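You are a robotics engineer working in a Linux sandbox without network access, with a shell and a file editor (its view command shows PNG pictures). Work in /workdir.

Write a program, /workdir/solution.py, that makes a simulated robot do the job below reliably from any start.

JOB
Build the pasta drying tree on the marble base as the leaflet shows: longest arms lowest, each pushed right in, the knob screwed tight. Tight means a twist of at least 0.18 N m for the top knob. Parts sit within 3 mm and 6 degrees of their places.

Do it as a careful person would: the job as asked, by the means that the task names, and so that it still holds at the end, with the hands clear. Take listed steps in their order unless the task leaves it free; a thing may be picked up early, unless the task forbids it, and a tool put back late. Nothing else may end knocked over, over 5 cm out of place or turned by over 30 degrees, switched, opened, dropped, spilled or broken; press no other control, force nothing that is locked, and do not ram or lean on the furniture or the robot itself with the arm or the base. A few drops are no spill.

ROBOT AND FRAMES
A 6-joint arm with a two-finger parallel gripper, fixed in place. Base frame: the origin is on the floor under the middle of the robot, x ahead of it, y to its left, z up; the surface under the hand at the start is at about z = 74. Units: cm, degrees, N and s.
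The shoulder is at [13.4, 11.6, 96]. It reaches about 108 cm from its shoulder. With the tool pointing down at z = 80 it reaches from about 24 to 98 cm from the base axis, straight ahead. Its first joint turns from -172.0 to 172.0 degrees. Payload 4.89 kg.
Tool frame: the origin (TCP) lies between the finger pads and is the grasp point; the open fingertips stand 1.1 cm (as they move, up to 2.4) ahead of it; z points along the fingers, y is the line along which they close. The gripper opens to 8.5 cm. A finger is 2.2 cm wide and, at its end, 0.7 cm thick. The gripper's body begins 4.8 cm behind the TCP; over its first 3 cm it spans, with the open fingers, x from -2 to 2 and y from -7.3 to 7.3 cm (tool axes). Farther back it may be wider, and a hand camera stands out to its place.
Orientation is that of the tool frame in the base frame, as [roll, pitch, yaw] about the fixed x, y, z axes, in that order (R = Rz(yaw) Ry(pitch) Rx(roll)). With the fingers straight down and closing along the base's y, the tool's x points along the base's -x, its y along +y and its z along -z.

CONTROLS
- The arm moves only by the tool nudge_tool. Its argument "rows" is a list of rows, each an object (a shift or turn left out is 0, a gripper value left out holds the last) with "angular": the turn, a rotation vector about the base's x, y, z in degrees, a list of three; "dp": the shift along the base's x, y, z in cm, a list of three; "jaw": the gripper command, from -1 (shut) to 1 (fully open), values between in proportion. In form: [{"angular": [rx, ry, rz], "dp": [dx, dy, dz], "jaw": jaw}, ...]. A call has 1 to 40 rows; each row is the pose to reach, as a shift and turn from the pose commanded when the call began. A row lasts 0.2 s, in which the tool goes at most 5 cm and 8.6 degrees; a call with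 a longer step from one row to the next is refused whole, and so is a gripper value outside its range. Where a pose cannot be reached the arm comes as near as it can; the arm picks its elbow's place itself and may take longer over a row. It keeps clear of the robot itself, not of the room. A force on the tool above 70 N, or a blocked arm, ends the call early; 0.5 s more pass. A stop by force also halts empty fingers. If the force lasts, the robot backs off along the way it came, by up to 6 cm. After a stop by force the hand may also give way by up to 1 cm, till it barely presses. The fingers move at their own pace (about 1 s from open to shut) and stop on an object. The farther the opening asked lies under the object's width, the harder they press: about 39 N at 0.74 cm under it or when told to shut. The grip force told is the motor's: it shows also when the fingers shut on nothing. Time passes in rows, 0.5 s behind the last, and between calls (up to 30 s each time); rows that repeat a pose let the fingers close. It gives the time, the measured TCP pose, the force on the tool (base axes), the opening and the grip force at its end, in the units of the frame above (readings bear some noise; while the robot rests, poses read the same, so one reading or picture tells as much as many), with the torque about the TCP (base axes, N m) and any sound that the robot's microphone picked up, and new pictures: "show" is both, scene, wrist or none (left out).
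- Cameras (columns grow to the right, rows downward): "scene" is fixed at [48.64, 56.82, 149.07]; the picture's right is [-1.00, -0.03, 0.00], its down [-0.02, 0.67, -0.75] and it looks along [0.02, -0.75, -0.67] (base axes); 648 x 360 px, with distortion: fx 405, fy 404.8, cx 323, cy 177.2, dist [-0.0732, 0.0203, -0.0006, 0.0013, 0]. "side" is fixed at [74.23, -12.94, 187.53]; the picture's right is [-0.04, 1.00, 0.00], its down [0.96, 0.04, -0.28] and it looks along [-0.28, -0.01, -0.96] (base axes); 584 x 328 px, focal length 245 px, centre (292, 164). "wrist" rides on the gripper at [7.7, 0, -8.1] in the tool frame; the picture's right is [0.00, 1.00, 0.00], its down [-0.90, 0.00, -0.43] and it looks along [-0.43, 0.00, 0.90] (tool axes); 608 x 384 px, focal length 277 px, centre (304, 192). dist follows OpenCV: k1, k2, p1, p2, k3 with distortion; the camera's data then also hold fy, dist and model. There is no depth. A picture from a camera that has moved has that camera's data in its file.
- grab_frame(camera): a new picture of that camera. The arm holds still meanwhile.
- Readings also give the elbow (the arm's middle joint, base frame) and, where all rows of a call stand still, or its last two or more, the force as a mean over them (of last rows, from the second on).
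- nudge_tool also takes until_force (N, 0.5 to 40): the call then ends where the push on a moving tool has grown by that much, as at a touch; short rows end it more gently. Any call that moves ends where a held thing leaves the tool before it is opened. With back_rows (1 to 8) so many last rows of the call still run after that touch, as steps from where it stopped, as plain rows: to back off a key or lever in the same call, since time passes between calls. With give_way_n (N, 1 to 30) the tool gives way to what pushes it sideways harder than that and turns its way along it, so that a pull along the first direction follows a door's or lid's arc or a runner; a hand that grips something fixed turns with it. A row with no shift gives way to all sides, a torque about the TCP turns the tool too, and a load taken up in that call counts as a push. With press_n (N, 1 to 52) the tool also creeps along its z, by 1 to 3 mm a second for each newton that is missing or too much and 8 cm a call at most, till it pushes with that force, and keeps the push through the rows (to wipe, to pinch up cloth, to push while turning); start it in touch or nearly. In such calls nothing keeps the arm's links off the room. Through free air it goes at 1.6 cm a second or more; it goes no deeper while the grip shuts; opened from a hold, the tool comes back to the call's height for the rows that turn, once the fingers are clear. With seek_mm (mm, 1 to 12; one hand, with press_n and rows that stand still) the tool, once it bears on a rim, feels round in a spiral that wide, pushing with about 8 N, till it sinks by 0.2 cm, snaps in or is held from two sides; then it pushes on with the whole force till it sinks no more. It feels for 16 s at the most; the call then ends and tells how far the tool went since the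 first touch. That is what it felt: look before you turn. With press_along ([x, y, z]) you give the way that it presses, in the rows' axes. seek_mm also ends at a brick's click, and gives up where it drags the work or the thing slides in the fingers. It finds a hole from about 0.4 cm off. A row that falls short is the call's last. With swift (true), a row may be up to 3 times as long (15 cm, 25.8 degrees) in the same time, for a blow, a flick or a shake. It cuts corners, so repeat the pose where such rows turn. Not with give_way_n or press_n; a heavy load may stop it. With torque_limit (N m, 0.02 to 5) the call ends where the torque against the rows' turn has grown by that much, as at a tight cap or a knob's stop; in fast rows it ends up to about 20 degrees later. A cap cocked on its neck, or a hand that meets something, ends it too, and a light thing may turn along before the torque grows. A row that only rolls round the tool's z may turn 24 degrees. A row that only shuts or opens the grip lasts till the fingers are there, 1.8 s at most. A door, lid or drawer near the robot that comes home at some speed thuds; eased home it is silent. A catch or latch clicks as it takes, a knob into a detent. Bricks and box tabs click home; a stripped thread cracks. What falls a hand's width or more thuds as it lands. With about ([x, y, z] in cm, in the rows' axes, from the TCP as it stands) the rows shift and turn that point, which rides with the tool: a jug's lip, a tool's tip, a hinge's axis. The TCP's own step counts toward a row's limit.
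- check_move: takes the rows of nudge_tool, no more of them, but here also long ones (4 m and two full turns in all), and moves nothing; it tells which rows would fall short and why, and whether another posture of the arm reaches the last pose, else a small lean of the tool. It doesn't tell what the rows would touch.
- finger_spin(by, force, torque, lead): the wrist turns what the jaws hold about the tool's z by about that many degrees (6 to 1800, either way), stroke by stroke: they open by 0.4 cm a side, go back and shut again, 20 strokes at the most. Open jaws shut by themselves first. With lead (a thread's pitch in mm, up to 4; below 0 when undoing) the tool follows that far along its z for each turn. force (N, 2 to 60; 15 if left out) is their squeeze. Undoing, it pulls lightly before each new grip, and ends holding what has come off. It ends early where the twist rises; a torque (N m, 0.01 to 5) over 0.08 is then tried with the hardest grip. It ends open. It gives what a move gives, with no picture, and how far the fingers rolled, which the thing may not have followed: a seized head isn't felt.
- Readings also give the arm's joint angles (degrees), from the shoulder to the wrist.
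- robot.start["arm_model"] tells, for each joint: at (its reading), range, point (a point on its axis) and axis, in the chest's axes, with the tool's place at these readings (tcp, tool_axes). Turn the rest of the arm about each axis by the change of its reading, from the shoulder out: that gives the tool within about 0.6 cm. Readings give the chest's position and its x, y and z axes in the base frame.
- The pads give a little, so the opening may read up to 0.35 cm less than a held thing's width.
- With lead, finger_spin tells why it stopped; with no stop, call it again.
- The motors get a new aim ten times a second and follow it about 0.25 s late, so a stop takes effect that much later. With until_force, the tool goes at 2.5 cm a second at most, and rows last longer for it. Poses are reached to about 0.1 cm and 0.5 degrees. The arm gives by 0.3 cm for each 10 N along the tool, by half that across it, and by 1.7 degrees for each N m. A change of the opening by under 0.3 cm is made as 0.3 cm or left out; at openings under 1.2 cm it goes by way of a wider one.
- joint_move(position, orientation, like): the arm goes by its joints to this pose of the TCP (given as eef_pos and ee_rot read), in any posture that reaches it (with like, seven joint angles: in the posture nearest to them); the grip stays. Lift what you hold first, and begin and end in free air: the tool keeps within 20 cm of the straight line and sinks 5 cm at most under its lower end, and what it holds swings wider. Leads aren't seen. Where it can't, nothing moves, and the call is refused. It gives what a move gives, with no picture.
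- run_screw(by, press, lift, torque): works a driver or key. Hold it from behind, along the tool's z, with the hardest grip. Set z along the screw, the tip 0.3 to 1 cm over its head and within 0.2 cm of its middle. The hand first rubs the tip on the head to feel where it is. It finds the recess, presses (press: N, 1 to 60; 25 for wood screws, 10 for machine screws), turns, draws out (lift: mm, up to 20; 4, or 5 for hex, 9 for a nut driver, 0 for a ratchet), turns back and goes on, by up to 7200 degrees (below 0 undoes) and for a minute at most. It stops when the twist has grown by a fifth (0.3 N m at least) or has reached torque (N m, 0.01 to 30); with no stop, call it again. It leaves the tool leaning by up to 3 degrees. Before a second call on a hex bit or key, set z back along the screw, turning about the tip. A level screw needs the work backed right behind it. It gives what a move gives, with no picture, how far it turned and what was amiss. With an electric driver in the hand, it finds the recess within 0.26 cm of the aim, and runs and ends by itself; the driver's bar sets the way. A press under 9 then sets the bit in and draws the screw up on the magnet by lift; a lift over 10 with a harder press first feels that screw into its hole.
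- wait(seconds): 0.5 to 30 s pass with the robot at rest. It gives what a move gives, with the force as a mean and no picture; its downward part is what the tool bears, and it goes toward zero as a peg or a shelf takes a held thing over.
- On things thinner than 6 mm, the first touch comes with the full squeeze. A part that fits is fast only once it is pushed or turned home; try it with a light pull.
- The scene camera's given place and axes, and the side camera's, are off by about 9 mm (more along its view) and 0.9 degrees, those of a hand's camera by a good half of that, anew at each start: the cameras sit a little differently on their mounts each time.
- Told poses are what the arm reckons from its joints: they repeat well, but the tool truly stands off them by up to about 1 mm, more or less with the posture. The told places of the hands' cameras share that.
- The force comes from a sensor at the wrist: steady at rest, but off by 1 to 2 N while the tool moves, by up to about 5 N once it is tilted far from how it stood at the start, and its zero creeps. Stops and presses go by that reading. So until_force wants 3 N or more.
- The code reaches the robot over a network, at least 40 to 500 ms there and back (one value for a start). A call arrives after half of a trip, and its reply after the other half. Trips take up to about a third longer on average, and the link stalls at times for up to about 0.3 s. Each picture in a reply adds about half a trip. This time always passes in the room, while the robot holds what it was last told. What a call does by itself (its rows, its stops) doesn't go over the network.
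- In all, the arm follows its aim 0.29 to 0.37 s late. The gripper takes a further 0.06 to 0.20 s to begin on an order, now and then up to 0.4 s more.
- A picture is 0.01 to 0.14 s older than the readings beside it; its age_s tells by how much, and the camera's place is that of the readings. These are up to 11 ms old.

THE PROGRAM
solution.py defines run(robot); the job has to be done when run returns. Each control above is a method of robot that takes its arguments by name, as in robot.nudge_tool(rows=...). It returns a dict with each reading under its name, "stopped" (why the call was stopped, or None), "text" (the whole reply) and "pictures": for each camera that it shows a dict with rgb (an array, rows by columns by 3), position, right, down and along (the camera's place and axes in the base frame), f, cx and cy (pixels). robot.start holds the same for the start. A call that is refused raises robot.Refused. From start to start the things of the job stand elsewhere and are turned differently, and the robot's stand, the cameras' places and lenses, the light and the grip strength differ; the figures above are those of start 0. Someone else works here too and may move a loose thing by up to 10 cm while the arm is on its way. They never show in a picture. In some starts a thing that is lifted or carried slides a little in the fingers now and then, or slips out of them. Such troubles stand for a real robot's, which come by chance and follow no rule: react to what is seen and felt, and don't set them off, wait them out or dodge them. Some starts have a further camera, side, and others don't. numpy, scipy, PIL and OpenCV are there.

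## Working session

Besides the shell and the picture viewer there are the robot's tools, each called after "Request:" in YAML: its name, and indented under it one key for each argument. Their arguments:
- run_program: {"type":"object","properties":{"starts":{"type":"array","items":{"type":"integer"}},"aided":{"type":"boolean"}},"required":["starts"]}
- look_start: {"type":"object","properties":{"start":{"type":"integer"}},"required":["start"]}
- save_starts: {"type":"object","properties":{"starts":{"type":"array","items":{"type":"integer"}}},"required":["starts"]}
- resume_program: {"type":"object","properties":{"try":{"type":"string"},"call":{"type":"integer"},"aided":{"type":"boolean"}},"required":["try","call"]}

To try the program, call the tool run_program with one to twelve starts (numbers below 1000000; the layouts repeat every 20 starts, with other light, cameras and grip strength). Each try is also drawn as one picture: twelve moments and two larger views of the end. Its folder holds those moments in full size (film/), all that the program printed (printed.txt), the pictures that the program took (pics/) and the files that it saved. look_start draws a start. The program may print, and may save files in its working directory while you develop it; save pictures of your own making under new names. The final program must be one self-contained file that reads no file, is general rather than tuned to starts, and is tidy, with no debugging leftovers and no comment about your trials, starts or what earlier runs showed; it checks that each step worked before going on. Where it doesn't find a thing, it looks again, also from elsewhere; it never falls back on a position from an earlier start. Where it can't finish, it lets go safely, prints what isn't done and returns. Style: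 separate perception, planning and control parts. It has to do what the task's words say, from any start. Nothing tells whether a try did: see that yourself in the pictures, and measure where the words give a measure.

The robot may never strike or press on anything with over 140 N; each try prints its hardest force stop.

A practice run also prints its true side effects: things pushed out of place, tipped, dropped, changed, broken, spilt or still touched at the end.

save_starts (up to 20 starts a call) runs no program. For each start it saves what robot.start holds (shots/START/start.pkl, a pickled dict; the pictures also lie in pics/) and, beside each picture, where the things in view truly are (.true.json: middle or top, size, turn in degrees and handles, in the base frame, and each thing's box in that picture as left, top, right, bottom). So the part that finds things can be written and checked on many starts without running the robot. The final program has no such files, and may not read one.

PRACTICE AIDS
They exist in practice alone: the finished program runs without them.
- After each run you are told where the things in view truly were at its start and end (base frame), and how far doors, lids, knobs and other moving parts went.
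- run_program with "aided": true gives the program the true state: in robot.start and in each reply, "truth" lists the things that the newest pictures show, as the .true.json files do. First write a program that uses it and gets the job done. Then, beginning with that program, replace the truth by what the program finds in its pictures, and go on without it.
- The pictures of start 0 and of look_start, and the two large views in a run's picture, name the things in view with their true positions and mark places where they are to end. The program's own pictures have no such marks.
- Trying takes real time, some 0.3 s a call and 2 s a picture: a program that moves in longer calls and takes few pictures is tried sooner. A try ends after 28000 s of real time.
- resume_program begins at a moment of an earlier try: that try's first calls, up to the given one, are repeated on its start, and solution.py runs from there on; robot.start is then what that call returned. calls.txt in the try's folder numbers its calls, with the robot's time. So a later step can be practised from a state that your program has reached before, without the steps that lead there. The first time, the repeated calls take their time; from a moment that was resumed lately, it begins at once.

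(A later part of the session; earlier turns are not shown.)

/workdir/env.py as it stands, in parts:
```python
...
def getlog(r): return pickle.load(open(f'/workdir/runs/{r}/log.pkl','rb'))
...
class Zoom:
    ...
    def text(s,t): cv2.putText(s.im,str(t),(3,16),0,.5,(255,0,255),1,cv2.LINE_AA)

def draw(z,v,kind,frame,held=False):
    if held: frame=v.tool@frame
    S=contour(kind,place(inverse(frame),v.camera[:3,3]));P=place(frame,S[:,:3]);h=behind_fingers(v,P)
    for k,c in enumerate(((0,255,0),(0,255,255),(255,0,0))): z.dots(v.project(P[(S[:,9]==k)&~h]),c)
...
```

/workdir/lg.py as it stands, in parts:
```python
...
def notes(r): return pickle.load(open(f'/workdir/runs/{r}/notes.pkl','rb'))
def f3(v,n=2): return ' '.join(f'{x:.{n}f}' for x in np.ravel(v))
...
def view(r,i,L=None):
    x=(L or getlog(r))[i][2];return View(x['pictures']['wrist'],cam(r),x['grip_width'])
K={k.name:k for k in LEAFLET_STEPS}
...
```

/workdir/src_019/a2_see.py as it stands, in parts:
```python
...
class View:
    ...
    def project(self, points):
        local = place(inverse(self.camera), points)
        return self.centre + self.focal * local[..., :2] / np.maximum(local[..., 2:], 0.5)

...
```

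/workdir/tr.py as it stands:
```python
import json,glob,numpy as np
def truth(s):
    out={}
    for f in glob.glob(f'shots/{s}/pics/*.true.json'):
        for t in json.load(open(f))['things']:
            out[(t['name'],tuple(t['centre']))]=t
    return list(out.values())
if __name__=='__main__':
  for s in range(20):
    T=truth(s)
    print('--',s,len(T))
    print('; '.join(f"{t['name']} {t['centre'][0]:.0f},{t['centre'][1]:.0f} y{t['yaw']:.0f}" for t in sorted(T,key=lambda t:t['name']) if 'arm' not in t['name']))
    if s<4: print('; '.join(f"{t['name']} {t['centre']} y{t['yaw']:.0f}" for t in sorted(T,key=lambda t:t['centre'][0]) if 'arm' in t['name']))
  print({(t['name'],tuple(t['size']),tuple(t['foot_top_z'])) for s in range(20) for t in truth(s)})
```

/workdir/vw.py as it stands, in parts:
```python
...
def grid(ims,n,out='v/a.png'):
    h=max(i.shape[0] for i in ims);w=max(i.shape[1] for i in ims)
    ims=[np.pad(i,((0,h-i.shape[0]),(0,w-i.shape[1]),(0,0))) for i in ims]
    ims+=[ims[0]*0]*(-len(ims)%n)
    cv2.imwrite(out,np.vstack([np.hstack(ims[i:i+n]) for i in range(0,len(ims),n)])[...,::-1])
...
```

Request:
run_program:
  starts: [200,201,202,203,204,205,206,207,208,209]
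  aided: true

```text
start 200: the program ran to its end; ended at 1043 s after 405 calls; force stops 0; side effects: none; picture: runs/023_start200/film.png
truly, at the start (base frame, cm): marble base middle [57.2, -23.8, 88.0], turned -136.0 degrees; long sleeve middle [15.4, -61.5, 79.0], turned -179.0 degrees; pale hub middle [75.7, -11.9, 75.2], turned 151.0 degrees; long arm middle [77.2, 9.7, 76.1], turned -60.0 degrees; long arm middle [28.3, -35.0, 76.1], turned -18.0 degrees; long arm middle [66.1, 3.3, 76.1], turned -60.0 degrees; long arm middle [26.3, -41.1, 76.1], turned -18.0 degrees; short sleeve middle [23.6, -58.0, 75.8], turned 81.0 degrees; dark hub middle [51.0, -9.3, 75.2], turned -33.0 degrees; medium arm middle [71.6, 6.5, 76.1], turned -60.0 degrees; medium arm middle [24.3, -47.1, 76.1], turned -18.0 degrees; medium arm middle [29.3, -32.0, 76.1], turned -18.0 degrees; medium arm middle [68.9, 4.9, 76.1], turned -60.0 degrees; short sleeve middle [62.0, -40.6, 75.8], turned 151.0 degrees; pale hub middle [94.3, -18.8, 75.2], turned -37.0 degrees; short arm middle [63.3, 1.7, 76.1], turned -60.0 degrees
truly, at the end (base frame, cm): marble base middle [57.2, -23.8, 88.0], turned -136.0 degrees; long sleeve middle [57.2, -23.8, 81.4], turned -140.0 degrees; pale hub middle [57.3, -23.8, 99.6], turned 88.0 degrees; long arm middle [66.1, -24.0, 87.3], turned -1.0 degrees; long arm middle [57.2, -32.6, 87.4], turned -90.0 degrees; long arm middle [57.5, -15.0, 87.3], turned -92.0 degrees; long arm middle [48.4, -23.8, 87.3], turned -180.0 degrees; short sleeve middle [57.2, -23.8, 96.6], turned 26.0 degrees; dark hub middle [57.3, -23.8, 93.6], turned -47.0 degrees; medium arm middle [62.3, -29.1, 93.4], turned -47.0 degrees; medium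 arm middle [52.2, -18.5, 93.4], turned 134.0 degrees; medium arm middle [62.5, -18.7, 93.4], turned 44.0 degrees; medium arm middle [52.0, -28.8, 93.4], turned -136.0 degrees; short sleeve middle [57.2, -23.8, 90.6], turned 81.0 degrees; pale hub middle [57.2, -23.8, 87.6], turned 179.0 degrees; short arm middle [57.4, -17.9, 99.4], turned -91.0 degrees
The tree is built and its knob is tight.

start 201: the program ran to its end; ended at 1040 s after 397 calls; force stops 0; side effects: none; picture: runs/023_start201/film.png
truly, at the start (base frame, cm): marble base middle [65.1, -32.1, 88.0], turned 149.0 degrees; long sleeve middle [31.1, -83.1, 79.0], turned 92.0 degrees; pale hub middle [90.6, -31.7, 75.2], turned 87.0 degrees; long arm middle [83.0, -1.9, 76.1], turned -41.0 degrees; long arm middle [38.1, -55.7, 76.1], turned -17.0 degrees; long arm middle [74.6, -11.6, 76.1], turned -41.0 degrees; long arm middle [36.3, -61.8, 76.1], turned -17.0 degrees; short sleeve middle [17.9, -65.2, 75.8], turned 139.0 degrees; dark hub middle [73.2, -47.1, 75.2], turned -13.0 degrees; medium arm middle [78.8, -6.8, 76.1], turned -41.0 degrees; medium arm middle [34.4, -67.9, 76.1], turned -17.0 degrees; medium arm middle [39.1, -52.6, 76.1], turned -17.0 degrees; medium arm middle [76.7, -9.2, 76.1], turned -41.0 degrees; short sleeve middle [57.6, -45.1, 75.8], turned 44.0 degrees; pale hub middle [90.0, 3.5, 75.2], turned -125.0 degrees; short arm middle [72.5, -14.0, 76.1], turned -41.0 degrees
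truly, at the end (base frame, cm): marble base middle [65.1, -32.1, 88.0], turned 149.0 degrees; long sleeve middle [65.1, -32.0, 81.4], turned 142.0 degrees; pale hub middle [65.1, -32.1, 87.6], turned 104.0 degrees; long arm middle [62.6, -23.6, 87.3], turned -74.0 degrees; long arm middle [73.6, -29.8, 87.3], turned 15.0 degrees; long arm middle [56.5, -34.3, 87.3], turned 15.0 degrees; long arm middle [67.2, -40.6, 87.3], turned 104.0 degrees; short sleeve middle [65.1, -32.1, 96.6], turned -176.0 degrees; dark hub middle [65.1, -32.1, 93.6], turned -29.0 degrees; medium arm middle [58.7, -28.4, 93.4], turned 150.0 degrees; medium arm middle [71.4, -35.7, 93.4], turned 150.0 degrees; medium arm middle [61.4, -38.4, 93.4], turned -120.0 degrees; medium arm middle [68.5, -25.6, 93.4], turned 62.0 degrees; short sleeve middle [65.1, -32.1, 90.6], turned 58.0 degrees; pale hub middle [65.1, -32.1, 99.6], turned -165.0 degrees; short arm middle [63.5, -26.5, 99.4], turned -75.0 degrees
The tree is built and its knob is tight.

start 202: the program ran to its end; ended at 1109 s after 457 calls; force stops 0; side effects: none; picture: runs/023_start202/film.png
truly, at the start (base frame, cm): marble base middle [71.6, -30.3, 88.0], turned -135.0 degrees; long sleeve middle [46.4, -40.3, 79.0], turned -40.0 degrees; pale hub middle [108.6, -26.9, 75.2], turned 55.0 degrees; long arm middle [94.3, -7.5, 76.1], turned -56.0 degrees; long arm middle [36.7, -49.6, 76.1], turned -47.0 degrees; long arm middle [83.7, -14.7, 76.1], turned -56.0 degrees; long arm middle [32.0, -53.9, 76.1], turned -47.0 degrees; short sleeve middle [54.3, -37.6, 75.8], turned 22.0 degrees; dark hub middle [95.9, -33.4, 75.2], turned 108.0 degrees; medium arm middle [89.0, -11.1, 76.1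], turned -56.0 degrees; medium arm middle [27.3, -58.3, 76.1], turned -47.0 degrees; medium arm middle [39.1, -47.4, 76.1], turned -47.0 degrees; medium arm middle [86.4, -12.9, 76.1], turned -56.0 degrees; short sleeve middle [40.4, -36.6, 75.8], turned -27.0 degrees; pale hub middle [97.8, 7.4, 75.2], turned 127.0 degrees; short arm middle [81.1, -16.5, 76.1], turned -56.0 degrees
truly, at the end (base frame, cm): marble base middle [72.1, -30.9, 88.0], turned -140.0 degrees; long sleeve middle [72.1, -30.9, 81.4], turned -20.0 degrees; pale hub middle [72.1, -30.9, 99.6], turned 174.0 degrees; long arm middle [72.9, -22.2, 87.3], turned -95.0 degrees; long arm middle [71.2, -39.7, 87.3], turned 84.0 degrees; long arm middle [63.4, -30.1, 87.3], turned -5.0 degrees; long arm middle [80.9, -31.7, 87.3], turned -5.0 degrees; short sleeve middle [72.1, -31.0, 90.6], turned 36.0 degrees; dark hub middle [72.1, -30.9, 93.6], turned 131.0 degrees; medium arm middle [67.2, -25.5, 93.4], turned -47.0 degrees; medium arm middle [76.9, -36.5, 93.4], turned -49.0 degrees; medium arm middle [66.6, -35.7, 93.4], turned -139.0 degrees; medium arm middle [77.6, -26.0, 93.4], turned -138.0 degrees; short sleeve middle [72.1, -30.9, 96.6], turned -108.0 degrees; pale hub middle [72.1, -30.9, 87.6], turned 84.0 degrees; short arm middle [77.9, -31.5, 99.4], turned 174.0 degrees
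Setback: no short arm was found within reach.
The tree is built and its knob is tight.

start 203: the program ran to its end; ended at 1241 s after 412 calls; force stops 0; side effects: none; picture: runs/023_start203/film.png
truly, at the start (base frame, cm): marble base middle [56.2, -53.2, 88.0], turned 145.0 degrees; long sleeve middle [13.7, -78.0, 79.0], turned 46.0 degrees; pale hub middle [60.4, -34.9, 75.2], turned 140.0 degrees; long arm middle [93.0, -20.3, 76.1], turned -61.0 degrees; long arm middle [31.8, -57.9, 76.1], turned -31.0 degrees; long arm middle [81.8, -26.4, 76.1], turned -61.0 degrees; long arm middle [28.5, -63.4, 76.1], turned -31.0 degrees; short sleeve middle [29.9, -87.7, 75.8], turned -58.0 degrees; dark hub middle [82.5, -50.8, 75.2], turned -37.0 degrees; medium arm middle [87.4, -23.4, 76.1], turned -61.0 degrees; medium arm middle [25.2, -68.9, 76.1], turned -31.0 degrees; medium arm middle [33.5, -55.2, 76.1], turned -31.0 degrees; medium arm middle [84.6, -24.9, 76.1], turned -61.0 degrees; short sleeve middle [22.2, -87.7, 75.8], turned 120.0 degrees; pale hub middle [93.3, -34.5, 75.2], turned -124.0 degrees; short arm middle [79.0, -28.0, 76.1], turned -61.0 degrees
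truly, at the end (base frame, cm): marble base middle [56.2, -53.2, 88.0], turned 145.0 degrees; long sleeve middle [56.2, -53.2, 81.4], turned 95.0 degrees; pale hub middle [56.1, -53.2, 99.6], turned -170.0 degrees; long arm middle [54.6, -44.6, 87.3], turned -79.0 degrees; long arm middle [47.4, -54.5, 87.3], turned -172.0 degrees; long arm middle [57.9, -61.9, 87.3], turned -78.0 degrees; long arm middle [64.8, -51.6, 87.3], turned 11.0 degrees; short sleeve middle [56.1, -53.3, 90.6], turned 11.0 degrees; dark hub middle [56.2, -53.2, 93.6], turned -35.0 degrees; medium arm middle [62.2, -57.3, 93.4], turned -34.0 degrees; medium arm middle [60.3, -47.2, 93.4], turned 56.0 degrees; medium arm middle [50.2, -49.0, 93.4], turned -36.0 degrees; medium arm middle [51.9, -59.1, 93.4], turned 53.0 degrees; short sleeve middle [56.2, -53.2, 96.6], turned 168.0 degrees; pale hub middle [56.2, -53.2, 87.6], turned -80.0 degrees; short arm middle [61.9, -52.1, 99.4], turned -169.0 degrees
The tree is built and its knob is tight.

start 204: the program ran to its end; ended at 1186 s after 407 calls; force stops 0; side effects: none; picture: runs/023_start204/film.png
truly, at the start (base frame, cm): marble base middle [49.9, -26.9, 88.0], turned -123.0 degrees; long sleeve middle [37.1, -36.7, 79.0], turned 55.0 degrees; pale hub middle [56.3, -9.6, 75.2], turned 27.0 degrees; long arm middle [71.2, 9.0, 76.1], turned -47.0 degrees; long arm middle [26.7, -45.6, 76.1], turned -35.0 degrees; long arm middle [61.8, 0.3, 76.1], turned -47.0 degrees; long arm middle [23.0, -50.8, 76.1], turned -35.0 degrees; short sleeve middle [4.7, -53.2, 75.8], turned 134.0 degrees; dark hub middle [83.1, 1.9, 75.2], turned -174.0 degrees; medium arm middle [66.5, 4.7, 76.1], turned -47.0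 degrees; medium arm middle [19.4, -56.1, 76.1], turned -35.0 degrees; medium arm middle [28.6, -43.0, 76.1], turned -35.0 degrees; medium arm middle [64.1, 2.5, 76.1], turned -47.0 degrees; short sleeve middle [30.8, -29.6, 75.8], turned -151.0 degrees; pale hub middle [76.2, 15.5, 75.2], turned -34.0 degrees; short arm middle [59.4, -1.8, 76.1], turned -47.0 degrees
truly, at the end (base frame, cm): marble base middle [49.8, -26.9, 88.0], turned -124.0 degrees; long sleeve middle [49.8, -26.9, 81.4], turned 58.0 degrees; pale hub middle [49.9, -26.9, 99.6], turned 11.0 degrees; long arm middle [58.5, -25.0, 87.3], turned 12.0 degrees; long arm middle [48.1, -18.2, 87.3], turned 101.0 degrees; long arm middle [41.2, -28.7, 87.3], turned -168.0 degrees; long arm middle [51.4, -35.6, 87.3], turned -80.0 degrees; short sleeve middle [49.8, -26.9, 90.6], turned 54.0 degrees; dark hub middle [49.9, -26.9, 93.6], turned -126.0 degrees; medium arm middle [43.9, -22.6, 93.4], turned 144.0 degrees; medium arm middle [54.2, -21.0, 93.4], turned 54.0 degrees; medium arm middle [55.9, -31.1, 93.4], turned -34.0 degrees; medium arm middle [45.6, -32.9, 93.4], turned -125.0 degrees; short sleeve middle [49.9, -26.9, 96.6], turned -106.0 degrees; pale hub middle [49.8, -26.9, 87.6], turned -169.0 degrees; short arm middle [55.6, -25.7, 99.4], turned 12.0 degrees
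The tree is built and its knob is tight.

start 205: the program ran to its end; ended at 1759 s after 687 calls; force stops 0; side effects: wh pt short1 on the floor; picture: runs/023_start205/film.png
truly, at the start (base frame, cm): marble base middle [61.9, -34.2, 88.0], turned -146.0 degrees; long sleeve middle [41.4, -70.0, 79.0], turned 74.0 degrees; pale hub middle [71.8, -19.4, 75.2], turned 22.0 degrees; long arm middle [102.5, -8.4, 76.1], turned -73.0 degrees; long arm middle [42.3, -46.8, 76.1], turned -43.0 degrees; long arm middle [90.2, -12.0, 76.1], turned -73.0 degrees; long arm middle [38.0, -51.5, 76.1], turned -43.0 degrees; short sleeve middle [52.8, -59.9, 75.8], turned 114.0 degrees; dark hub middle [89.7, -29.3, 75.2], turned 165.0 degrees; medium arm middle [96.3, -10.2, 76.1], turned -73.0 degrees; medium arm middle [33.6, -56.3, 76.1], turned -43.0 degrees; medium arm middle [44.5, -44.5, 76.1], turned -43.0 degrees; medium arm middle [93.3, -11.1, 76.1], turned -73.0 degrees; short sleeve middle [70.6, -47.5, 75.8], turned -137.0 degrees; pale hub middle [109.5, 0.1, 75.2], turned 62.0 degrees; short arm middle [87.1, -12.9, 76.1], turned -73.0 degrees
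truly, at the end (base frame, cm): marble base middle [61.9, -34.2, 88.0], turned -146.0 degrees; long sleeve middle [61.9, -34.2, 81.4], turned 101.0 degrees; pale hub middle [62.0, -34.3, 99.6], turned 169.0 degrees; long arm middle [53.3, -32.6, 87.3], turned -11.0 degrees; long arm middle [60.2, -43.0, 87.3], turned -101.0 degrees; long arm middle [70.6, -35.9, 87.3], turned 169.0 degrees; long arm middle [63.6, -25.6, 87.3], turned 79.0 degrees; short sleeve middle [61.9, -34.2, 90.6], turned 136.0 degrees; dark hub middle [61.9, -34.2, 93.6], turned 124.0 degrees; medium arm middle [66.0, -40.3, 93.3], turned 124.0 degrees; medium arm middle [55.9, -38.4, 93.3], turned -145.0 degrees; medium arm middle [68.0, -30.1, 93.3], turned 35.0 degrees; medium arm middle [57.8, -28.1, 93.3], turned -56.0 degrees; short sleeve middle [61.9, -34.2, 96.6], turned -173.0 degrees; pale hub middle [61.9, -34.2, 87.6], turned 169.0 degrees; short arm middle [63.1, -28.6, 99.4], turned -101.0 degrees
Setback: the short sleeve is not where it was.
Setback: the short arm is not where it was.
Setback: the fingers met something on their way to the short arm.
Setback: the fingers met something on their way to the short arm.
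Setback: the fingers met something on their way to the short arm.
Setback: no short arm was found within reach.
Setback: no short arm was found within reach.
Setback: the fingers met something on their way to the short arm.
Setback: the short arm is not where it was.
Setback: the short arm is not where it was.
Setback: the fingers met something on their way to the short arm.
Not done: a short arm is not built in; a knob is not built in; the knob is not tight.

start 206: the program ran to its end; ended at 1149 s after 408 calls; force stops 0; side effects: none; picture: runs/023_start206/film.png
truly, at the start (base frame, cm): marble base middle [49.3, -45.4, 88.0], turned -41.0 degrees; long sleeve middle [35.2, -51.4, 79.0], turned -93.0 degrees; pale hub middle [65.3, -38.3, 75.2], turned -34.0 degrees; long arm middle [83.9, -22.4, 76.1], turned -62.0 degrees; long arm middle [30.3, -63.3, 76.1], turned -33.0 degrees; long arm middle [72.6, -28.4, 76.1], turned -62.0 degrees; long arm middle [26.8, -68.7, 76.1], turned -33.0 degrees; short sleeve middle [32.2, -83.5, 75.8], turned -77.0 degrees; dark hub middle [69.2, -47.6, 75.2], turned -10.0 degrees; medium arm middle [78.2, -25.4, 76.1], turned -62.0 degrees; medium arm middle [23.3, -74.0, 76.1], turned -33.0 degrees; medium arm middle [32.1, -60.7, 76.1], turned -33.0 degrees; medium arm middle [75.4, -26.9, 76.1], turned -62.0 degrees; short sleeve middle [24.3, -90.0, 75.8], turned 160.0 degrees; pale hub middle [100.7, -25.8, 75.2], turned 98.0 degrees; short arm middle [69.8, -29.9, 76.1], turned -62.0 degrees
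truly, at the end (base frame, cm): marble base middle [49.3, -45.4, 88.0], turned -41.0 degrees; long sleeve middle [49.3, -45.5, 81.4], turned -93.0 degrees; pale hub middle [49.3, -45.4, 99.6], turned -177.0 degrees; long arm middle [48.6, -36.7, 87.3], turned -86.0 degrees; long arm middle [58.1, -44.9, 87.3], turned 4.0 degrees; long arm middle [49.9, -54.3, 87.3], turned -86.0 degrees; long arm middle [40.5, -45.9, 87.3], turned -177.0 degrees; short sleeve middle [49.3, -45.5, 96.6], turned -23.0 degrees; dark hub middle [49.3, -45.4, 93.6], turned -41.0 degrees; medium arm middle [54.8, -50.2, 93.4], turned -41.0 degrees; medium arm middle [54.0, -39.8, 93.4], turned 50.0 degrees; medium arm middle [44.5, -51.0, 93.4], turned -131.0 degrees; medium arm middle [43.7, -40.6, 93.4], turned 139.0 degrees; short sleeve middle [49.2, -45.4, 90.6], turned -178.0 degrees; pale hub middle [49.3, -45.5, 87.6], turned 94.0 degrees; short arm middle [55.1, -45.0, 99.4], turned 4.0 degrees
The tree is built and its knob is tight.

start 207: the program ran to its end; ended at 1054 s after 393 calls; force stops 0; side effects: none; picture: runs/023_start207/film.png
truly, at the start (base frame, cm): marble base middle [49.6, -38.1, 88.0], turned 33.0 degrees; long sleeve middle [30.0, -75.1, 79.0], turned 71.0 degrees; pale hub middle [68.7, -23.8, 75.2], turned -95.0 degrees; long arm middle [83.3, -3.1, 76.1], turned -37.0 degrees; long arm middle [32.6, -48.2, 76.1], turned -40.0 degrees; long arm middle [75.5, -13.2, 76.1], turned -37.0 degrees; long arm middle [28.6, -53.2, 76.1], turned -40.0 degrees; short sleeve middle [35.9, -65.6, 75.8], turned -156.0 degrees; dark hub middle [68.3, -50.0, 75.2], turned 41.0 degrees; medium arm middle [79.4, -8.2, 76.1], turned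 -37.0 degrees; medium arm middle [24.5, -58.1, 76.1], turned -40.0 degrees; medium arm middle [34.7, -45.8, 76.1], turned -40.0 degrees; medium arm middle [77.5, -10.7, 76.1], turned -37.0 degrees; short sleeve middle [17.4, -63.5, 75.8], turned 151.0 degrees; pale hub middle [82.2, -43.1, 75.2], turned 46.0 degrees; short arm middle [73.6, -15.8, 76.1], turned -37.0 degrees
truly, at the end (base frame, cm): marble base middle [49.6, -38.1, 88.0], turned 33.0 degrees; long sleeve middle [49.6, -38.1, 81.4], turned 138.0 degrees; pale hub middle [49.7, -38.1, 99.6], turned -103.0 degrees; long arm middle [51.6, -29.4, 87.3], turned -103.0 degrees; long arm middle [58.2, -40.0, 87.3], turned -13.0 degrees; long arm middle [41.1, -36.1, 87.3], turned 167.0 degrees; long arm middle [47.8, -46.6, 87.3], turned -103.0 degrees; short sleeve middle [49.6, -38.1, 90.6], turned -159.0 degrees; dark hub middle [49.7, -38.1, 93.6], turned 123.0 degrees; medium arm middle [45.7, -32.0, 93.4], turned -57.0 degrees; medium arm middle [43.5, -42.1, 93.4], turned -147.0 degrees; medium arm middle [53.6, -44.3, 93.4], turned -58.0 degrees; medium arm middle [55.9, -34.2, 93.4], turned 32.0 degrees; short sleeve middle [49.6, -38.1, 96.6], turned 92.0 degrees; pale hub middle [49.7, -38.0, 87.6], turned 168.0 degrees; short arm middle [51.0, -32.4, 99.4], turned 77.0 degrees
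The tree is built and its knob is tight.

start 208: the program ran to its end; ended at 1193 s after 423 calls; force stops 0; side effects: none; picture: runs/023_start208/film.png
truly, at the start (base frame, cm): marble base middle [49.8, -35.8, 88.0], turned -148.0 degrees; long sleeve middle [33.3, -67.1, 79.0], turned 144.0 degrees; pale hub middle [75.0, -29.8, 75.2], turned -8.0 degrees; long arm middle [86.6, -1.7, 76.1], turned -56.0 degrees; long arm middle [28.2, -50.0, 76.1], turned -41.0 degrees; long arm middle [75.9, -8.8, 76.1], turned -56.0 degrees; long arm middle [24.0, -54.8, 76.1], turned -41.0 degrees; short sleeve middle [44.6, -62.1, 75.8], turned -26.0 degrees; dark hub middle [64.4, -21.2, 75.2], turned 54.0 degrees; medium arm middle [81.2, -5.2, 76.1], turned -56.0 degrees; medium arm middle [19.8, -59.7, 76.1], turned -41.0 degrees; medium arm middle [30.2, -47.6, 76.1], turned -41.0 degrees; medium arm middle [78.6, -7.0, 76.1], turned -56.0 degrees; short sleeve middle [58.1, -48.9, 75.8], turned 133.0 degrees; pale hub middle [86.8, -25.2, 75.2], turned 176.0 degrees; short arm middle [73.3, -10.6, 76.1], turned -56.0 degrees
truly, at the end (base frame, cm): marble base middle [49.8, -35.8, 88.0], turned -148.0 degrees; long sleeve middle [49.8, -35.8, 81.4], turned -158.0 degrees; pale hub middle [49.9, -35.8, 99.6], turned -104.0 degrees; long arm middle [51.8, -27.2, 87.3], turned -103.0 degrees; long arm middle [47.7, -44.4, 87.3], turned -104.0 degrees; long arm middle [41.3, -33.8, 87.3], turned 167.0 degrees; long arm middle [58.5, -37.8, 87.3], turned -12.0 degrees; short sleeve middle [49.8, -35.8, 96.6], turned 60.0 degrees; dark hub middle [49.9, -35.8, 93.6], turned 32.0 degrees; medium arm middle [45.9, -29.7, 93.4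], turned -57.0 degrees; medium arm middle [56.1, -32.0, 93.4], turned 31.0 degrees; medium arm middle [43.6, -39.7, 93.4], turned -148.0 degrees; medium arm middle [53.7, -42.0, 93.4], turned -58.0 degrees; short sleeve middle [49.8, -35.8, 90.6], turned 60.0 degrees; pale hub middle [49.9, -35.8, 87.6], turned 167.0 degrees; short arm middle [51.2, -30.2, 99.4], turned -103.0 degrees
The tree is built and its knob is tight.

start 209: the program ran to its end; ended at 1153 s after 411 calls; force stops 0; side effects: none; picture: runs/023_start209/film.png
truly, at the start (base frame, cm): marble base middle [59.5, -39.4, 88.0], turned 124.0 degrees; long sleeve middle [12.8, -71.3, 79.0], turned -53.0 degrees; pale hub middle [44.6, -31.3, 75.2], turned -152.0 degrees; long arm middle [80.6, -4.2, 76.1], turned -46.0 degrees; long arm middle [31.5, -54.9, 76.1], turned -49.0 degrees; long arm middle [71.4, -13.1, 76.1], turned -46.0 degrees; long arm middle [26.7, -59.1, 76.1], turned -49.0 degrees; short sleeve middle [44.4, -55.8, 75.8], turned 175.0 degrees; dark hub middle [79.6, -23.6, 75.2], turned -123.0 degrees; medium arm middle [76.0, -8.7, 76.1], turned -46.0 degrees; medium arm middle [21.8, -63.3, 76.1], turned -49.0 degrees; medium arm middle [33.9, -52.8, 76.1], turned -49.0 degrees; medium arm middle [73.7, -10.9, 76.1], turned -46.0 degrees; short sleeve middle [36.6, -38.2, 75.8], turned -66.0 degrees; pale hub middle [73.6, -30.9, 75.2], turned -75.0 degrees; short arm middle [69.1, -15.3, 76.1], turned -46.0 degrees
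truly, at the end (base frame, cm): marble base middle [59.5, -39.4, 88.0], turned 124.0 degrees; long sleeve middle [59.6, -39.4, 81.4], turned -5.0 degrees; pale hub middle [59.5, -39.4, 99.6], turned 169.0 degrees; long arm middle [61.3, -30.8, 87.3], turned -102.0 degrees; long arm middle [50.9, -37.7, 87.3], turned -11.0 degrees; long arm middle [57.7, -48.1, 87.3], turned -102.0 degrees; long arm middle [68.2, -41.1, 87.3], turned 169.0 degrees; short sleeve middle [59.5, -39.5, 90.6], turned 153.0 degrees; dark hub middle [59.6, -39.5, 93.6], turned -146.0 degrees; medium arm middle [55.3, -33.5, 93.4], turned -54.0 degrees; medium arm middle [63.5, -45.6, 93.4], turned -58.0 degrees; medium arm middle [65.7, -35.5, 93.4], turned 32.0 degrees; medium arm middle [53.5, -43.5, 93.4], turned -147.0 degrees; short sleeve middle [59.5, -39.5, 96.6], turned -98.0 degrees; pale hub middle [59.5, -39.4, 87.6], turned -101.0 degrees; short arm middle [60.7, -33.7, 99.4], turned -101.0 degrees
The tree is built and its knob is tight.
```

```bash
cd /workdir; python lc.py 023_start205 023_start202 | cut -c1-420
```

```text
== 023_start205
0 0s explore  19/19
38 104s put_down  H(0.06 -0.03 0.06,-0.3)
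45 120s step long sleeve H(-0.11 -0.02 -1.20,-11.3) F(-0.03 -0.00 -0.05,-0.0|0.9 0.8)
65 168s step pale hub H(-0.00 -0.04 -0.15,-0.1) F(0.01 0.06 0.06,-0.0|0.9 1.0)
87 228s step long arm H(0.00 0.02 0.04,0.0) F(0.04 0.03 0.03,0.1|0.9 1.0) P-0.11 S0.01
105 259s step long arm H(0.00 0.02 0.12,0.0) F(-0.02 -0.02 -0.08,-0.1|0.9 1.0) P-0.09 S0.15
123 293s step long arm H(0.00 0.01 0.03,0.0) F(0.01 0.02 -0.04,-0.2|0.8 1.0) P-0.05 S0.04
142 334s step long arm H(0.00 0.01 0.02,-0.0) F(0.03 0.04 0.03,-0.2|0.9 0.9) P-0.09 S0.08
161 376s step short sleeve H(0.12 0.01 -0.05,0.2) SEEK F(0.02 0.03 0.05,0.0|0.4 0.8)
181 424s step dark hub H(0.02 -0.00 -0.04,-0.1) F(0.01 0.02 0.01,-0.1|0.5 1.0)
201 470s step medium arm H(0.00 0.02 0.01,0.0) F(0.04 0.11 -0.09,1.5|0.5 0.8) P0.02 S0.09
219 505s step medium arm H(-0.00 0.02 -0.03,-0.0) F(0.04 0.05 -0.06,0.5|0.7 0.9) P-0.01 S-0.02
237 538s step medium arm H(0.00 0.02 0.05,0.0) F(0.02 0.03 -0.08,-0.1|0.7 0.9) P-0.09 S0.03
256 577s step medium arm H(0.00 0.01 0.03,0.0) F(0.00 0.07 0.02,0.5|0.6 1.0) P-0.12 S0.03
274 612s step short sleeve L(-0.0 -0.0 0.0|nan 0.0 0.0) !!276:the short sleeve is not where it was
276 616s explore  6/7 7/7
310 700s step short sleeve H(0.10 -0.02 -0.10,0.0) F(-0.04 -0.02 -0.05,-0.0|0.8 0.9)
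329 770s step pale hub H(0.04 0.01 -0.11,0.0) F(-0.00 -0.01 -0.06,-0.6|0.9 1.0)
350 822s step short arm L(-0.1 0.1 -0.0|0.7 0.6 nan) STOP358[stopped in row 5: the held thing left the tool; the commande] L(-1.4 -0.0 1.4|0.6 0.5 nan) !!362:the short arm is not where it was
362 840s explore  5/5
379 872s step short arm L(0.0 -0.6 0.2|1.0 0.7 nan) !!384:the fingers met something on their way to the short arm
384 902s explore  4/5 5/5
419 989s step short arm H(0.00 -0.00 0.01,0.0) F(0.01 0.02 -0.06,0.2|0.8 1.0) P-0.08 S0.02
438 1051s step short arm L(-0.0 0.0 -0.0|0.7 1.0 nan) H(0.00 0.01 0.06,0.0) F(-0.02 0.06 -0.07,0.4|0.8 0.8) P-0.12 S0.02
457 1088s step short arm H(-0.00 0.01 0.06,0.0) F(0.01 -0.01 -0.08,0.5|0.8 0.9) P-0.08 S0.02
476 1127s step short arm L(-0.0 0.1 0.0|0.8 0.7 nan) !!483:the fingers met something on their way to the short arm
483 1138s explore  2/2
500 1170s step short arm L(-0.4 -0.1 0.1|0.8 0.7 nan) !!508:the fingers met something on their way to the short arm
508 1208s explore  1/2 1/2
542 1289s step short arm !!542:no short arm was found within reach
542 1289s explore  1/2 1/2
576 1398s step short arm !!576:no short arm was found within reach
576 1398s explore  2/2
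593 1458s step short arm L(-0.0 0.0 0.2|1.0 0.7 nan) !!600:the fingers met something on their way to the short arm
600 1492s explore  2/2
618 1530s step short arm L(-0.6 -0.4 0.2|1.0 0.4 nan) !!622:the short arm is not where it was
622 1559s explore  1/2 2/2
657 1646s step short arm L(-0.5 -0.2 -0.1|1.0 0.5 nan) !!661:the short arm is not where it was
661 1682s explore  2/2
678 1716s step short arm !!686:the fingers met something on their way to the short arm
end 688 calls 1759s
== 023_start202
0 0s explore  19/19
39 108s put_down  H(0.04 -0.02 -0.05,0.0)
53 146s put_down  H(0.03 -0.01 -0.05,0.0)
60 159s step long sleeve H(0.07 -0.03 -0.03,0.1) F(-0.02 -0.03 -0.02,-0.0|1.0 0.9)
80 206s step pale hub H(0.07 0.01 -0.07,0.0) SEEK UNFELT F(0.02 -0.02 -0.03,-4.6|0.9 1.0)
100 244s step long arm H(-0.00 0.02 0.00,0.0) F(0.02 -0.02 -0.06,-0.2|0.9 1.0) P-0.09 S-0.01
118 273s step long arm H(-0.00 0.02 0.02,-0.0) F(0.04 -0.00 0.01,0.1|0.9 1.0) P-0.06 S-0.04
137 311s step long arm H(0.00 0.02 0.04,0.0) F(-0.01 0.06 0.00,0.2|0.8 0.9) P0.02 S0.11
155 344s step long arm H(0.00 0.03 0.03,0.0) F(-0.02 0.06 -0.02,0.4|0.8 0.8) P-0.08 S0.16
173 375s step short sleeve H(0.01 -0.02 -0.11,0.1) F(-0.02 -0.03 -0.02,-0.0|0.5 0.8)
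192 417s step dark hub H(0.11 -0.00 -0.06,-0.0) F(-0.01 0.01 -0.06,0.0|1.0 nan)
212 462s step medium arm H(0.00 0.00 0.05,0.0) F(0.03 0.04 -0.07,-0.7|0.8 0.9) P0.05 S0.05
228 494s step medium arm H(0.00 0.03 0.02,0.0) F(0.02 0.00 -0.08,-1.0|1.0 0.9) P-0.03 S0.07
247 533s step medium arm H(0.00 0.02 0.07,0.0) F(0.02 0.02 -0.08,-2.3|1.0 1.0) P-0.05 S0.04
265 563s step medium arm H(0.00 0.02 0.00,-0.0) F(0.01 0.05 -0.05,-2.3|0.5 0.9) P-0.04 S0.12
284 599s step short sleeve H(0.06 -0.02 -0.10,0.1) F(-0.01 0.01 -0.01,-0.0|0.8 0.9)
303 637s step pale hub H(0.04 0.04 -0.10,0.2) SEEK F(0.02 -0.03 -0.08,-2.5|0.8 1.0)
322 677s step short arm H(0.00 0.02 0.01,0.0) F(-0.03 0.05 -0.08,-1.0|0.8 0.9) x x P-0.08 S0.00
347 722s step short arm H(0.00 0.01 -0.01,0.0) F(-0.00 -0.00 -0.12,-0.9|0.8 1.0) P-0.05 S0.03
363 756s step short arm H(0.00 0.02 0.04,0.0) F(0.04 0.01 -0.07,0.4|0.7 1.0) P-0.07 S0.01
379 788s step short arm !!379:no short arm was found within reach
379 788s explore  2/2
404 842s put_down  H(0.00 0.01 0.03,0.0)
411 856s step short arm H(0.00 0.02 0.01,-0.0) F(0.02 0.04 -0.07,-3.1|0.8 0.8) P-0.06 S0.03
429 885s step knob H(0.01 -0.00 0.09,-0.1) spin[970 ] spin[900 ] spin[307 the twist at the wrist rose to the torque asked for]
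447 1081s inspect  S0.12 S0.06 S0.05 S-0.01 S0.02 S0.10 S0.15 S-0.02 S0.03 S0.08 S0.06 S0.03
end 458 calls 1109s
```

View /workdir/runs/023_start205/film.png

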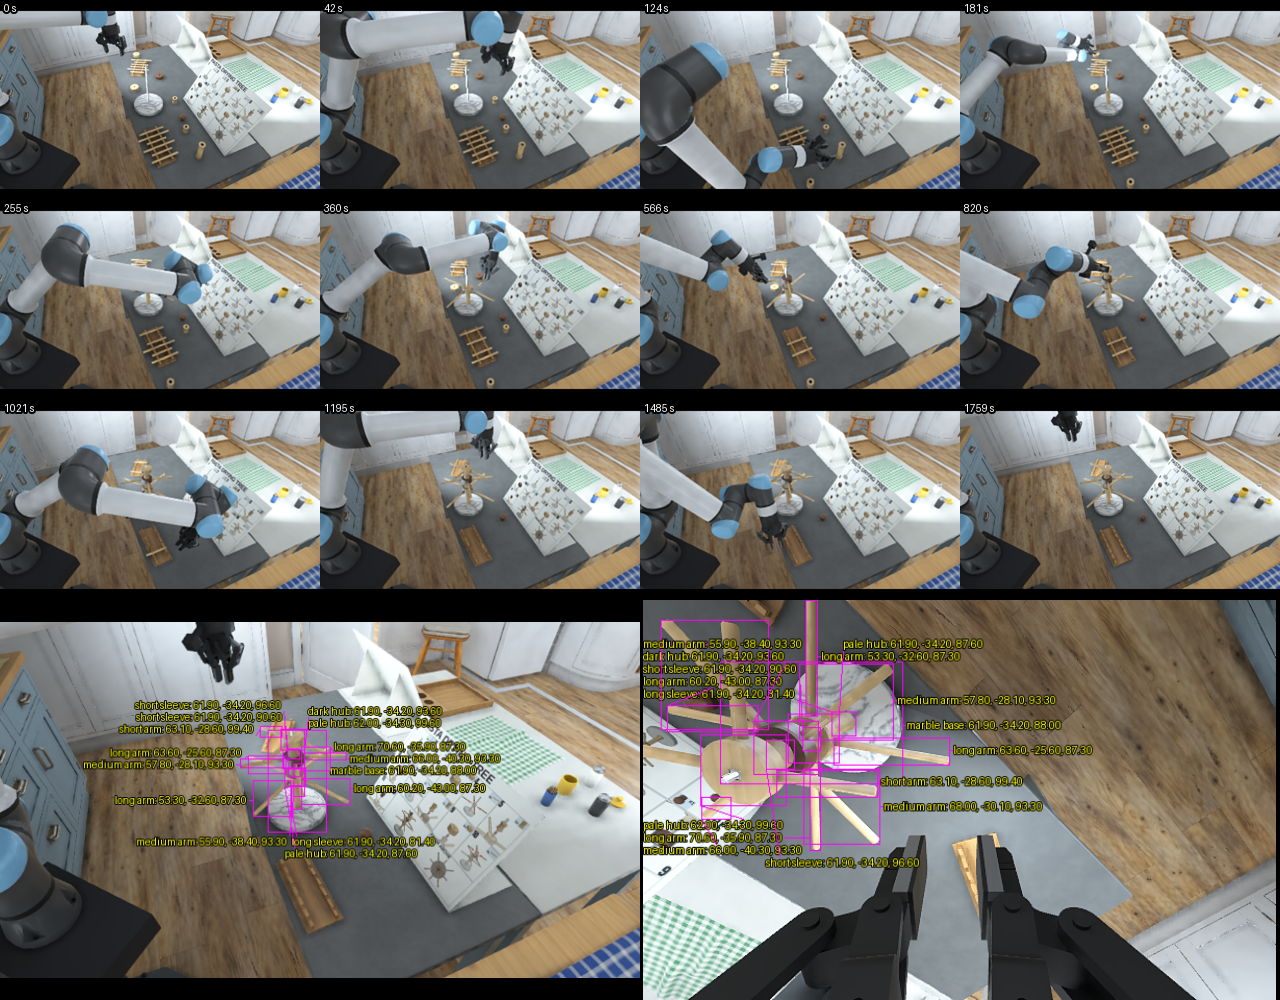

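```bash
cd /workdir; python lg.py 023_start205 350 385 | cut -c1-200; python - <<'E'
from lg import *
L=getlog('023_start205')
for i in range(350,386):
    x=L[i][2]
    if x.get('pictures'): print(i,[ (t['name'],t['centre'], t.get('yaw',t.get('turn'))) for t in x.get('truth',[]) if 'short arm' in t['name']])
print(L[358][2]['text'])
E
cat env.py vw.py
```

```text
350 822s look @ 55.53 -34.23 105.02 F 2.8 -1.2 3.0 w7.57 
    fit_on_rod -0.00 -0.01 -0.06 -0.00 -0.00 -0.60 | nan 0.89 1.00
    >step short arm
    plan_part tilt 47 roll 0 cost -0.1
351 826s 12r[-12.1 -23.0 -21.5]  @ 43.46 -57.17 83.48 F 0.5 -2.6 2.1 w2.29 
352 827s look @ 43.47 -57.16 83.50 F 0.3 -2.6 2.1 w2.29 
353 828s 3r[-3.1 3.9 -0.7]  @ 40.32 -53.22 82.83 F 0.6 -3.0 1.3 w2.29 
354 829s look @ 40.33 -53.22 82.82 F 0.3 -3.2 1.3 w2.29 
    fit_resting -0.07 0.07 -0.03 0.51 -0.51 0.00 | 0.66 0.62 nan
355 830s 2r[1.8 1.8 -2.4]  @ 42.15 -51.43 80.44 F 0.0 -2.9 2.0 w2.29 
356 833s 8r[1.7 1.9 -2.4] until_force=7 @ 43.92 -49.59 77.96 F 0.3 -2.4 2.1 w2.29 
357 834s 1r[0.0 0.0 0.0]  @ 43.92 -49.58 77.96 F 0.4 -2.4 2.1 w0.68 
358 836s 5r[-0.0 0.0 6.0]  @ 43.82 -49.57 83.92 F -0.1 -2.4 1.7 w0.00 stopped in row 5: the held thing left the tool; the commanded pose is 
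359 837s 3r[-0.2 -7.7 -0.5]  @ 43.58 -57.20 83.45 F 0.1 -2.0 1.8 w2.29 
360 838s look @ 43.59 -57.19 83.47 F 0.2 -2.0 1.5 w2.29 
361 839s 3r[-3.2 3.9 -0.7]  @ 40.42 -53.33 82.77 F 0.2 -3.0 1.3 w2.29 
362 840s look @ 40.43 -53.33 82.76 F 0.3 -3.0 1.5 w2.29 
    fit_resting -1.36 -0.04 1.44 -0.70 -1.58 0.01 | 0.60 0.47 nan
    !take the short arm is not where it was
    >explore 
363 843s 9r[-6.5 -14.6 31.4]  @ 33.87 -67.96 114.19 F -0.3 0.2 -0.4 w8.53 
364 844s look @ 33.88 -67.96 114.17 F -0.2 -0.1 -0.5 w8.53 
365 846s 6r[21.0 -4.7 -0.5]  @ 54.92 -72.62 113.64 F 0.7 0.0 0.8 w8.53 
366 847s look @ 54.89 -72.63 113.67 F 0.6 -0.1 0.9 w8.53 
367 849s 7r[-2.3 21.8 0.5]  @ 52.64 -50.85 114.19 F -0.1 -0.7 0.4 w8.53 
368 850s look @ 52.64 -50.88 114.19 F -0.1 -0.7 0.5 w8.53 
369 852s 6r[21.7 -4.5 -0.5]  @ 74.33 -55.44 113.60 F 0.2 -0.2 1.1 w8.53 
370 853s look @ 74.31 -55.44 113.58 F 0.0 -0.2 0.9 w8.53 
371 858s 20r[4.2 19.2 -0.3]  @ 78.44 -36.29 113.33 F 0.4 0.2 -0.5 w8.53 
372 862s 14r[-0.4 11.4 0.8]  @ 78.08 -24.92 114.13 F 1.2 0.7 -0.6 w8.53 
373 863s look @ 78.08 -24.94 114.13 F 1.2 0.9 -0.5 w8.53 
374 865s 9r[16.7 -2.6 -1.3]  @ 94.72 -27.47 112.90 F 1.4 0.3 0.7 w8.53 
375 866s look @ 94.71 -27.47 112.92 F 1.3 0.2 0.7 w8.53 
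376 868s 7r[-2.0 24.2 0.8]  @ 92.68 -3.32 113.66 F 1.2 -0.1 -0.1 w8.53 
377 869s look @ 92.68 -3.34 113.65 F 1.3 0.0 0.2 w8.53 
378 871s 5r[11.0 -2.5 -4.8]  @ 103.66 -5.88 108.82 F 2.0 -0.9 2.0 w8.53 
379 872s look @ 103.66 -5.87 108.84 F 2.0 -0.5 1.8 w8.53 
    find_parts 5 of 5
    plan_part tilt 33 roll 0 cost 1.1
    plan_part tilt 45 roll 0 cost 1.5
    plan_part tilt 33 roll 0 cost 2.2
    plan_part tilt 22 roll -15 cost 2.9
    plan_part tilt 0 roll 0 cost 1.8
    >step short arm
    plan_part tilt 33 roll 0 cost 1.1
380 897s 26r[-63.5 -36.7 -25.1]  @ 40.24 -42.50 83.76 F 2.0 1.8 -0.7 w2.31 
381 898s look @ 40.24 -42.50 83.77 F 2.2 1.6 -0.8 w2.31 
    fit_resting 0.00 -0.60 0.20 -0.97 -0.00 -0.00 | 0.97 0.65 nan
382 899s 2r[-1.6 -0.9 -2.9]  @ 38.66 -43.43 80.76 F 2.0 2.5 -0.8 w2.31 
383 901s 7r[-1.3 -1.4 -2.9] until_force=7 @ 37.51 -44.78 78.13 F 2.1 2.2 -1.4 w2.31 stopped in row 7: the force on the tool changed by as much as was aske
384 902s 3r[2.5 2.7 5.6]  @ 39.94 -42.05 83.73 F 2.1 1.8 -2.1 w2.31 
    !take the fingers met something on their way to the short arm
    >explore 
385 908s 24r[9.3 -24.6 21.5]  @ 49.29 -66.63 105.19 F 0.7 1.3 -0.6 w8.53 
350 [('short arm', [87.1, -13.0, 76.1], -73.0)]
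352 [('short arm', [87.1, -13.0, 76.1], -73.0)]
354 [('short arm', [87.1, -13.0, 76.1], -73.0)]
360 [('short arm', [87.1, -13.0, 76.1], -73.0)]
362 [('short arm', [87.1, -13.0, 76.1], -73.0)]
364 [('short arm', [87.1, -13.0, 76.1], -73.0)]
366 [('short arm', [87.1, -13.0, 76.1], -73.0)]
368 [('short arm', [87.1, -13.0, 76.1], -73.0)]
370 [('short arm', [87.1, -13.0, 76.1], -73.0)]
373 [('short arm', [87.1, -13.0, 76.1], -73.0)]
375 [('short arm', [87.1, -13.0, 76.1], -73.0)]
377 [('short arm', [87.1, -13.0, 76.1], -73.0)]
379 [('short arm', [87.1, -13.0, 76.1], -73.0)]
381 [('short arm', [87.1, -13.0, 76.1], -73.0)]
time_s: 835.7
eef_pos: [43.82, -49.57, 83.92]
ee_rot: [179.7, -46.5, 47.5]
force: [-0.1, -2.4, 1.7]
torque: [0.19, 0.07, 0.09]
grip_width: 0.0
grasp_force: 21.8
joint angles: [-78.9, 38.3, 0.0, 88.5, 95.1, 54.1, 43.2]
elbow: [11.79, -25.7, 129.3]
joints allow a turn about the tool's z of: [130.0, -210.0]
chest position: [0.0, 0.02, 95.99]
chest axes: [[1.0, 0.0, 0.0], [0.0, 1.0, 0.0], [0.0, 0.0, 1.0]]
stopped in row 5: the held thing left the tool; the commanded pose is now the measured one
import glob,pickle,time,sys,os
for f in sorted(glob.glob('/workdir/src/a*.py')): exec(compile(open(f).read(),f,'exec'))
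from vw import grid,crop
from tr import truth
np.set_printoptions(precision=3,suppress=True,linewidth=170)
def getlog(r): return pickle.load(open(f'/workdir/runs/{r}/log.pkl','rb'))
def views(r,mount=None):
    mount=mount or HandCamera()
    return [View(x['pictures']['wrist'],mount,x['grip_width']) for n,k,x in getlog(r)[1:] if 'wrist' in (x.get('pictures') or {})]
ST=[0,1,2,4,5,7,10,11,13,15,16,18]
def cviews(s):
    r=f'014_start{s}';m=HandCamera();V=views(r,m);f=f'/workdir/runs/{r}/mount.npy'
    if not os.path.exists(f): np.save(f,calibrate(V[:16]))
    m.error=np.load(f);m.cast=float(np.median([warmth(v.smooth[60:230:4,200:400:4]) for v in V[:8]]));return V
class Zoom:
    def __init__(s,v,c,w,h,k,gain=1):
        s.x,s.y,s.k=int(c[0]-w/2),int(c[1]-h/2),k
        im=cv2.getRectSubPix(v.rgb,(w,h),(s.x+(w-1)/2,s.y+(h-1)/2))
        if gain!=1: im=np.uint8(255*(im/255)**(1/gain))
        s.im=cv2.resize(im,None,fx=k,fy=k,interpolation=cv2.INTER_CUBIC)
    def xy(s,p): return np.int32(((np.array(p)-(s.x,s.y)+.5)*s.k-.5)*16)
    def dots(s,P,col=(0,255,0),r=1):
        for p in np.reshape(P,(-1,2)): cv2.circle(s.im,tuple(map(int,s.xy(p))),int(r*16),col,-1,cv2.LINE_AA,4)
    def line(s,P,col=(0,255,0),closed=False): cv2.polylines(s.im,[s.xy(P)],closed,col,1,cv2.LINE_AA,4)
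    def text(s,t): cv2.putText(s.im,str(t),(3,16),0,.5,(255,0,255),1,cv2.LINE_AA)

def draw(z,v,kind,frame,held=False):
    if held: frame=v.tool@frame
    S=contour(kind,place(inverse(frame),v.camera[:3,3]));P=place(frame,S[:,:3]);h=behind_fingers(v,P)
    for k,c in enumerate(((0,255,0),(0,255,255),(255,0,0))): z.dots(v.project(P[(S[:,9]==k)&~h]),c)
def oldviews(r,s=0):
    from vw import load
    m=cviews(s)[0].hand_camera
    return [View(p,m,p['grip_width']) for p in load(r)]
import pickle,cv2,numpy as np,sys
def grid(ims,n,out='v/a.png'):
    h=max(i.shape[0] for i in ims);w=max(i.shape[1] for i in ims)
    ims=[np.pad(i,((0,h-i.shape[0]),(0,w-i.shape[1]),(0,0))) for i in ims]
    ims+=[ims[0]*0]*(-len(ims)%n)
    cv2.imwrite(out,np.vstack([np.hstack(ims[i:i+n]) for i in range(0,len(ims),n)])[...,::-1])
def crop(im,x,y,w,h,k): return cv2.resize(im[max(0,y):y+h,max(0,x):x+w],None,fx=k,fy=k,interpolation=cv2.INTER_CUBIC)
def load(r): return pickle.load(open(f'runs/{r}/shots.pkl','rb'))
```

```bash
cd /workdir; cat > t8.py <<'E'
from lg import *
def pic(r,calls,w=300,h=220,k=2,n=2,gain=1,centre=None):
    L=getlog(r);N=notes(r);ims=[]
    for c in calls:
        v=view(r,c,L)
        fits=[(a,res) for cc,nm,a,res in N if nm=='fit_resting' and ('View',c) in a[0][1]]
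        z=Zoom(v,v.project(fits[-1][1][1][:3,3]) if fits else (304,192),w,h,k,gain)
        for a,res in fits[-1:]: draw(z,v,K[a[0][0][1]],res[1]);print(c,f3(res[1][:3,3]),f3(res[1][:3,2]))
        z.text(c);ims.append(z.im)
    grid(ims,n)
if __name__=='__main__': pic(sys.argv[1],list(map(int,sys.argv[2:])))
E
python t8.py 023_start205 352 354 360 362 381
```

```text
352 44.57 -48.80 75.82 0.68 0.74 0.03
354 44.57 -48.80 75.82 0.68 0.74 0.03
360 45.54 -47.68 74.50 0.69 0.73 -0.00
362 45.54 -47.68 74.50 0.69 0.73 -0.00
381 36.81 -45.38 76.09 0.68 0.73 -0.00
```

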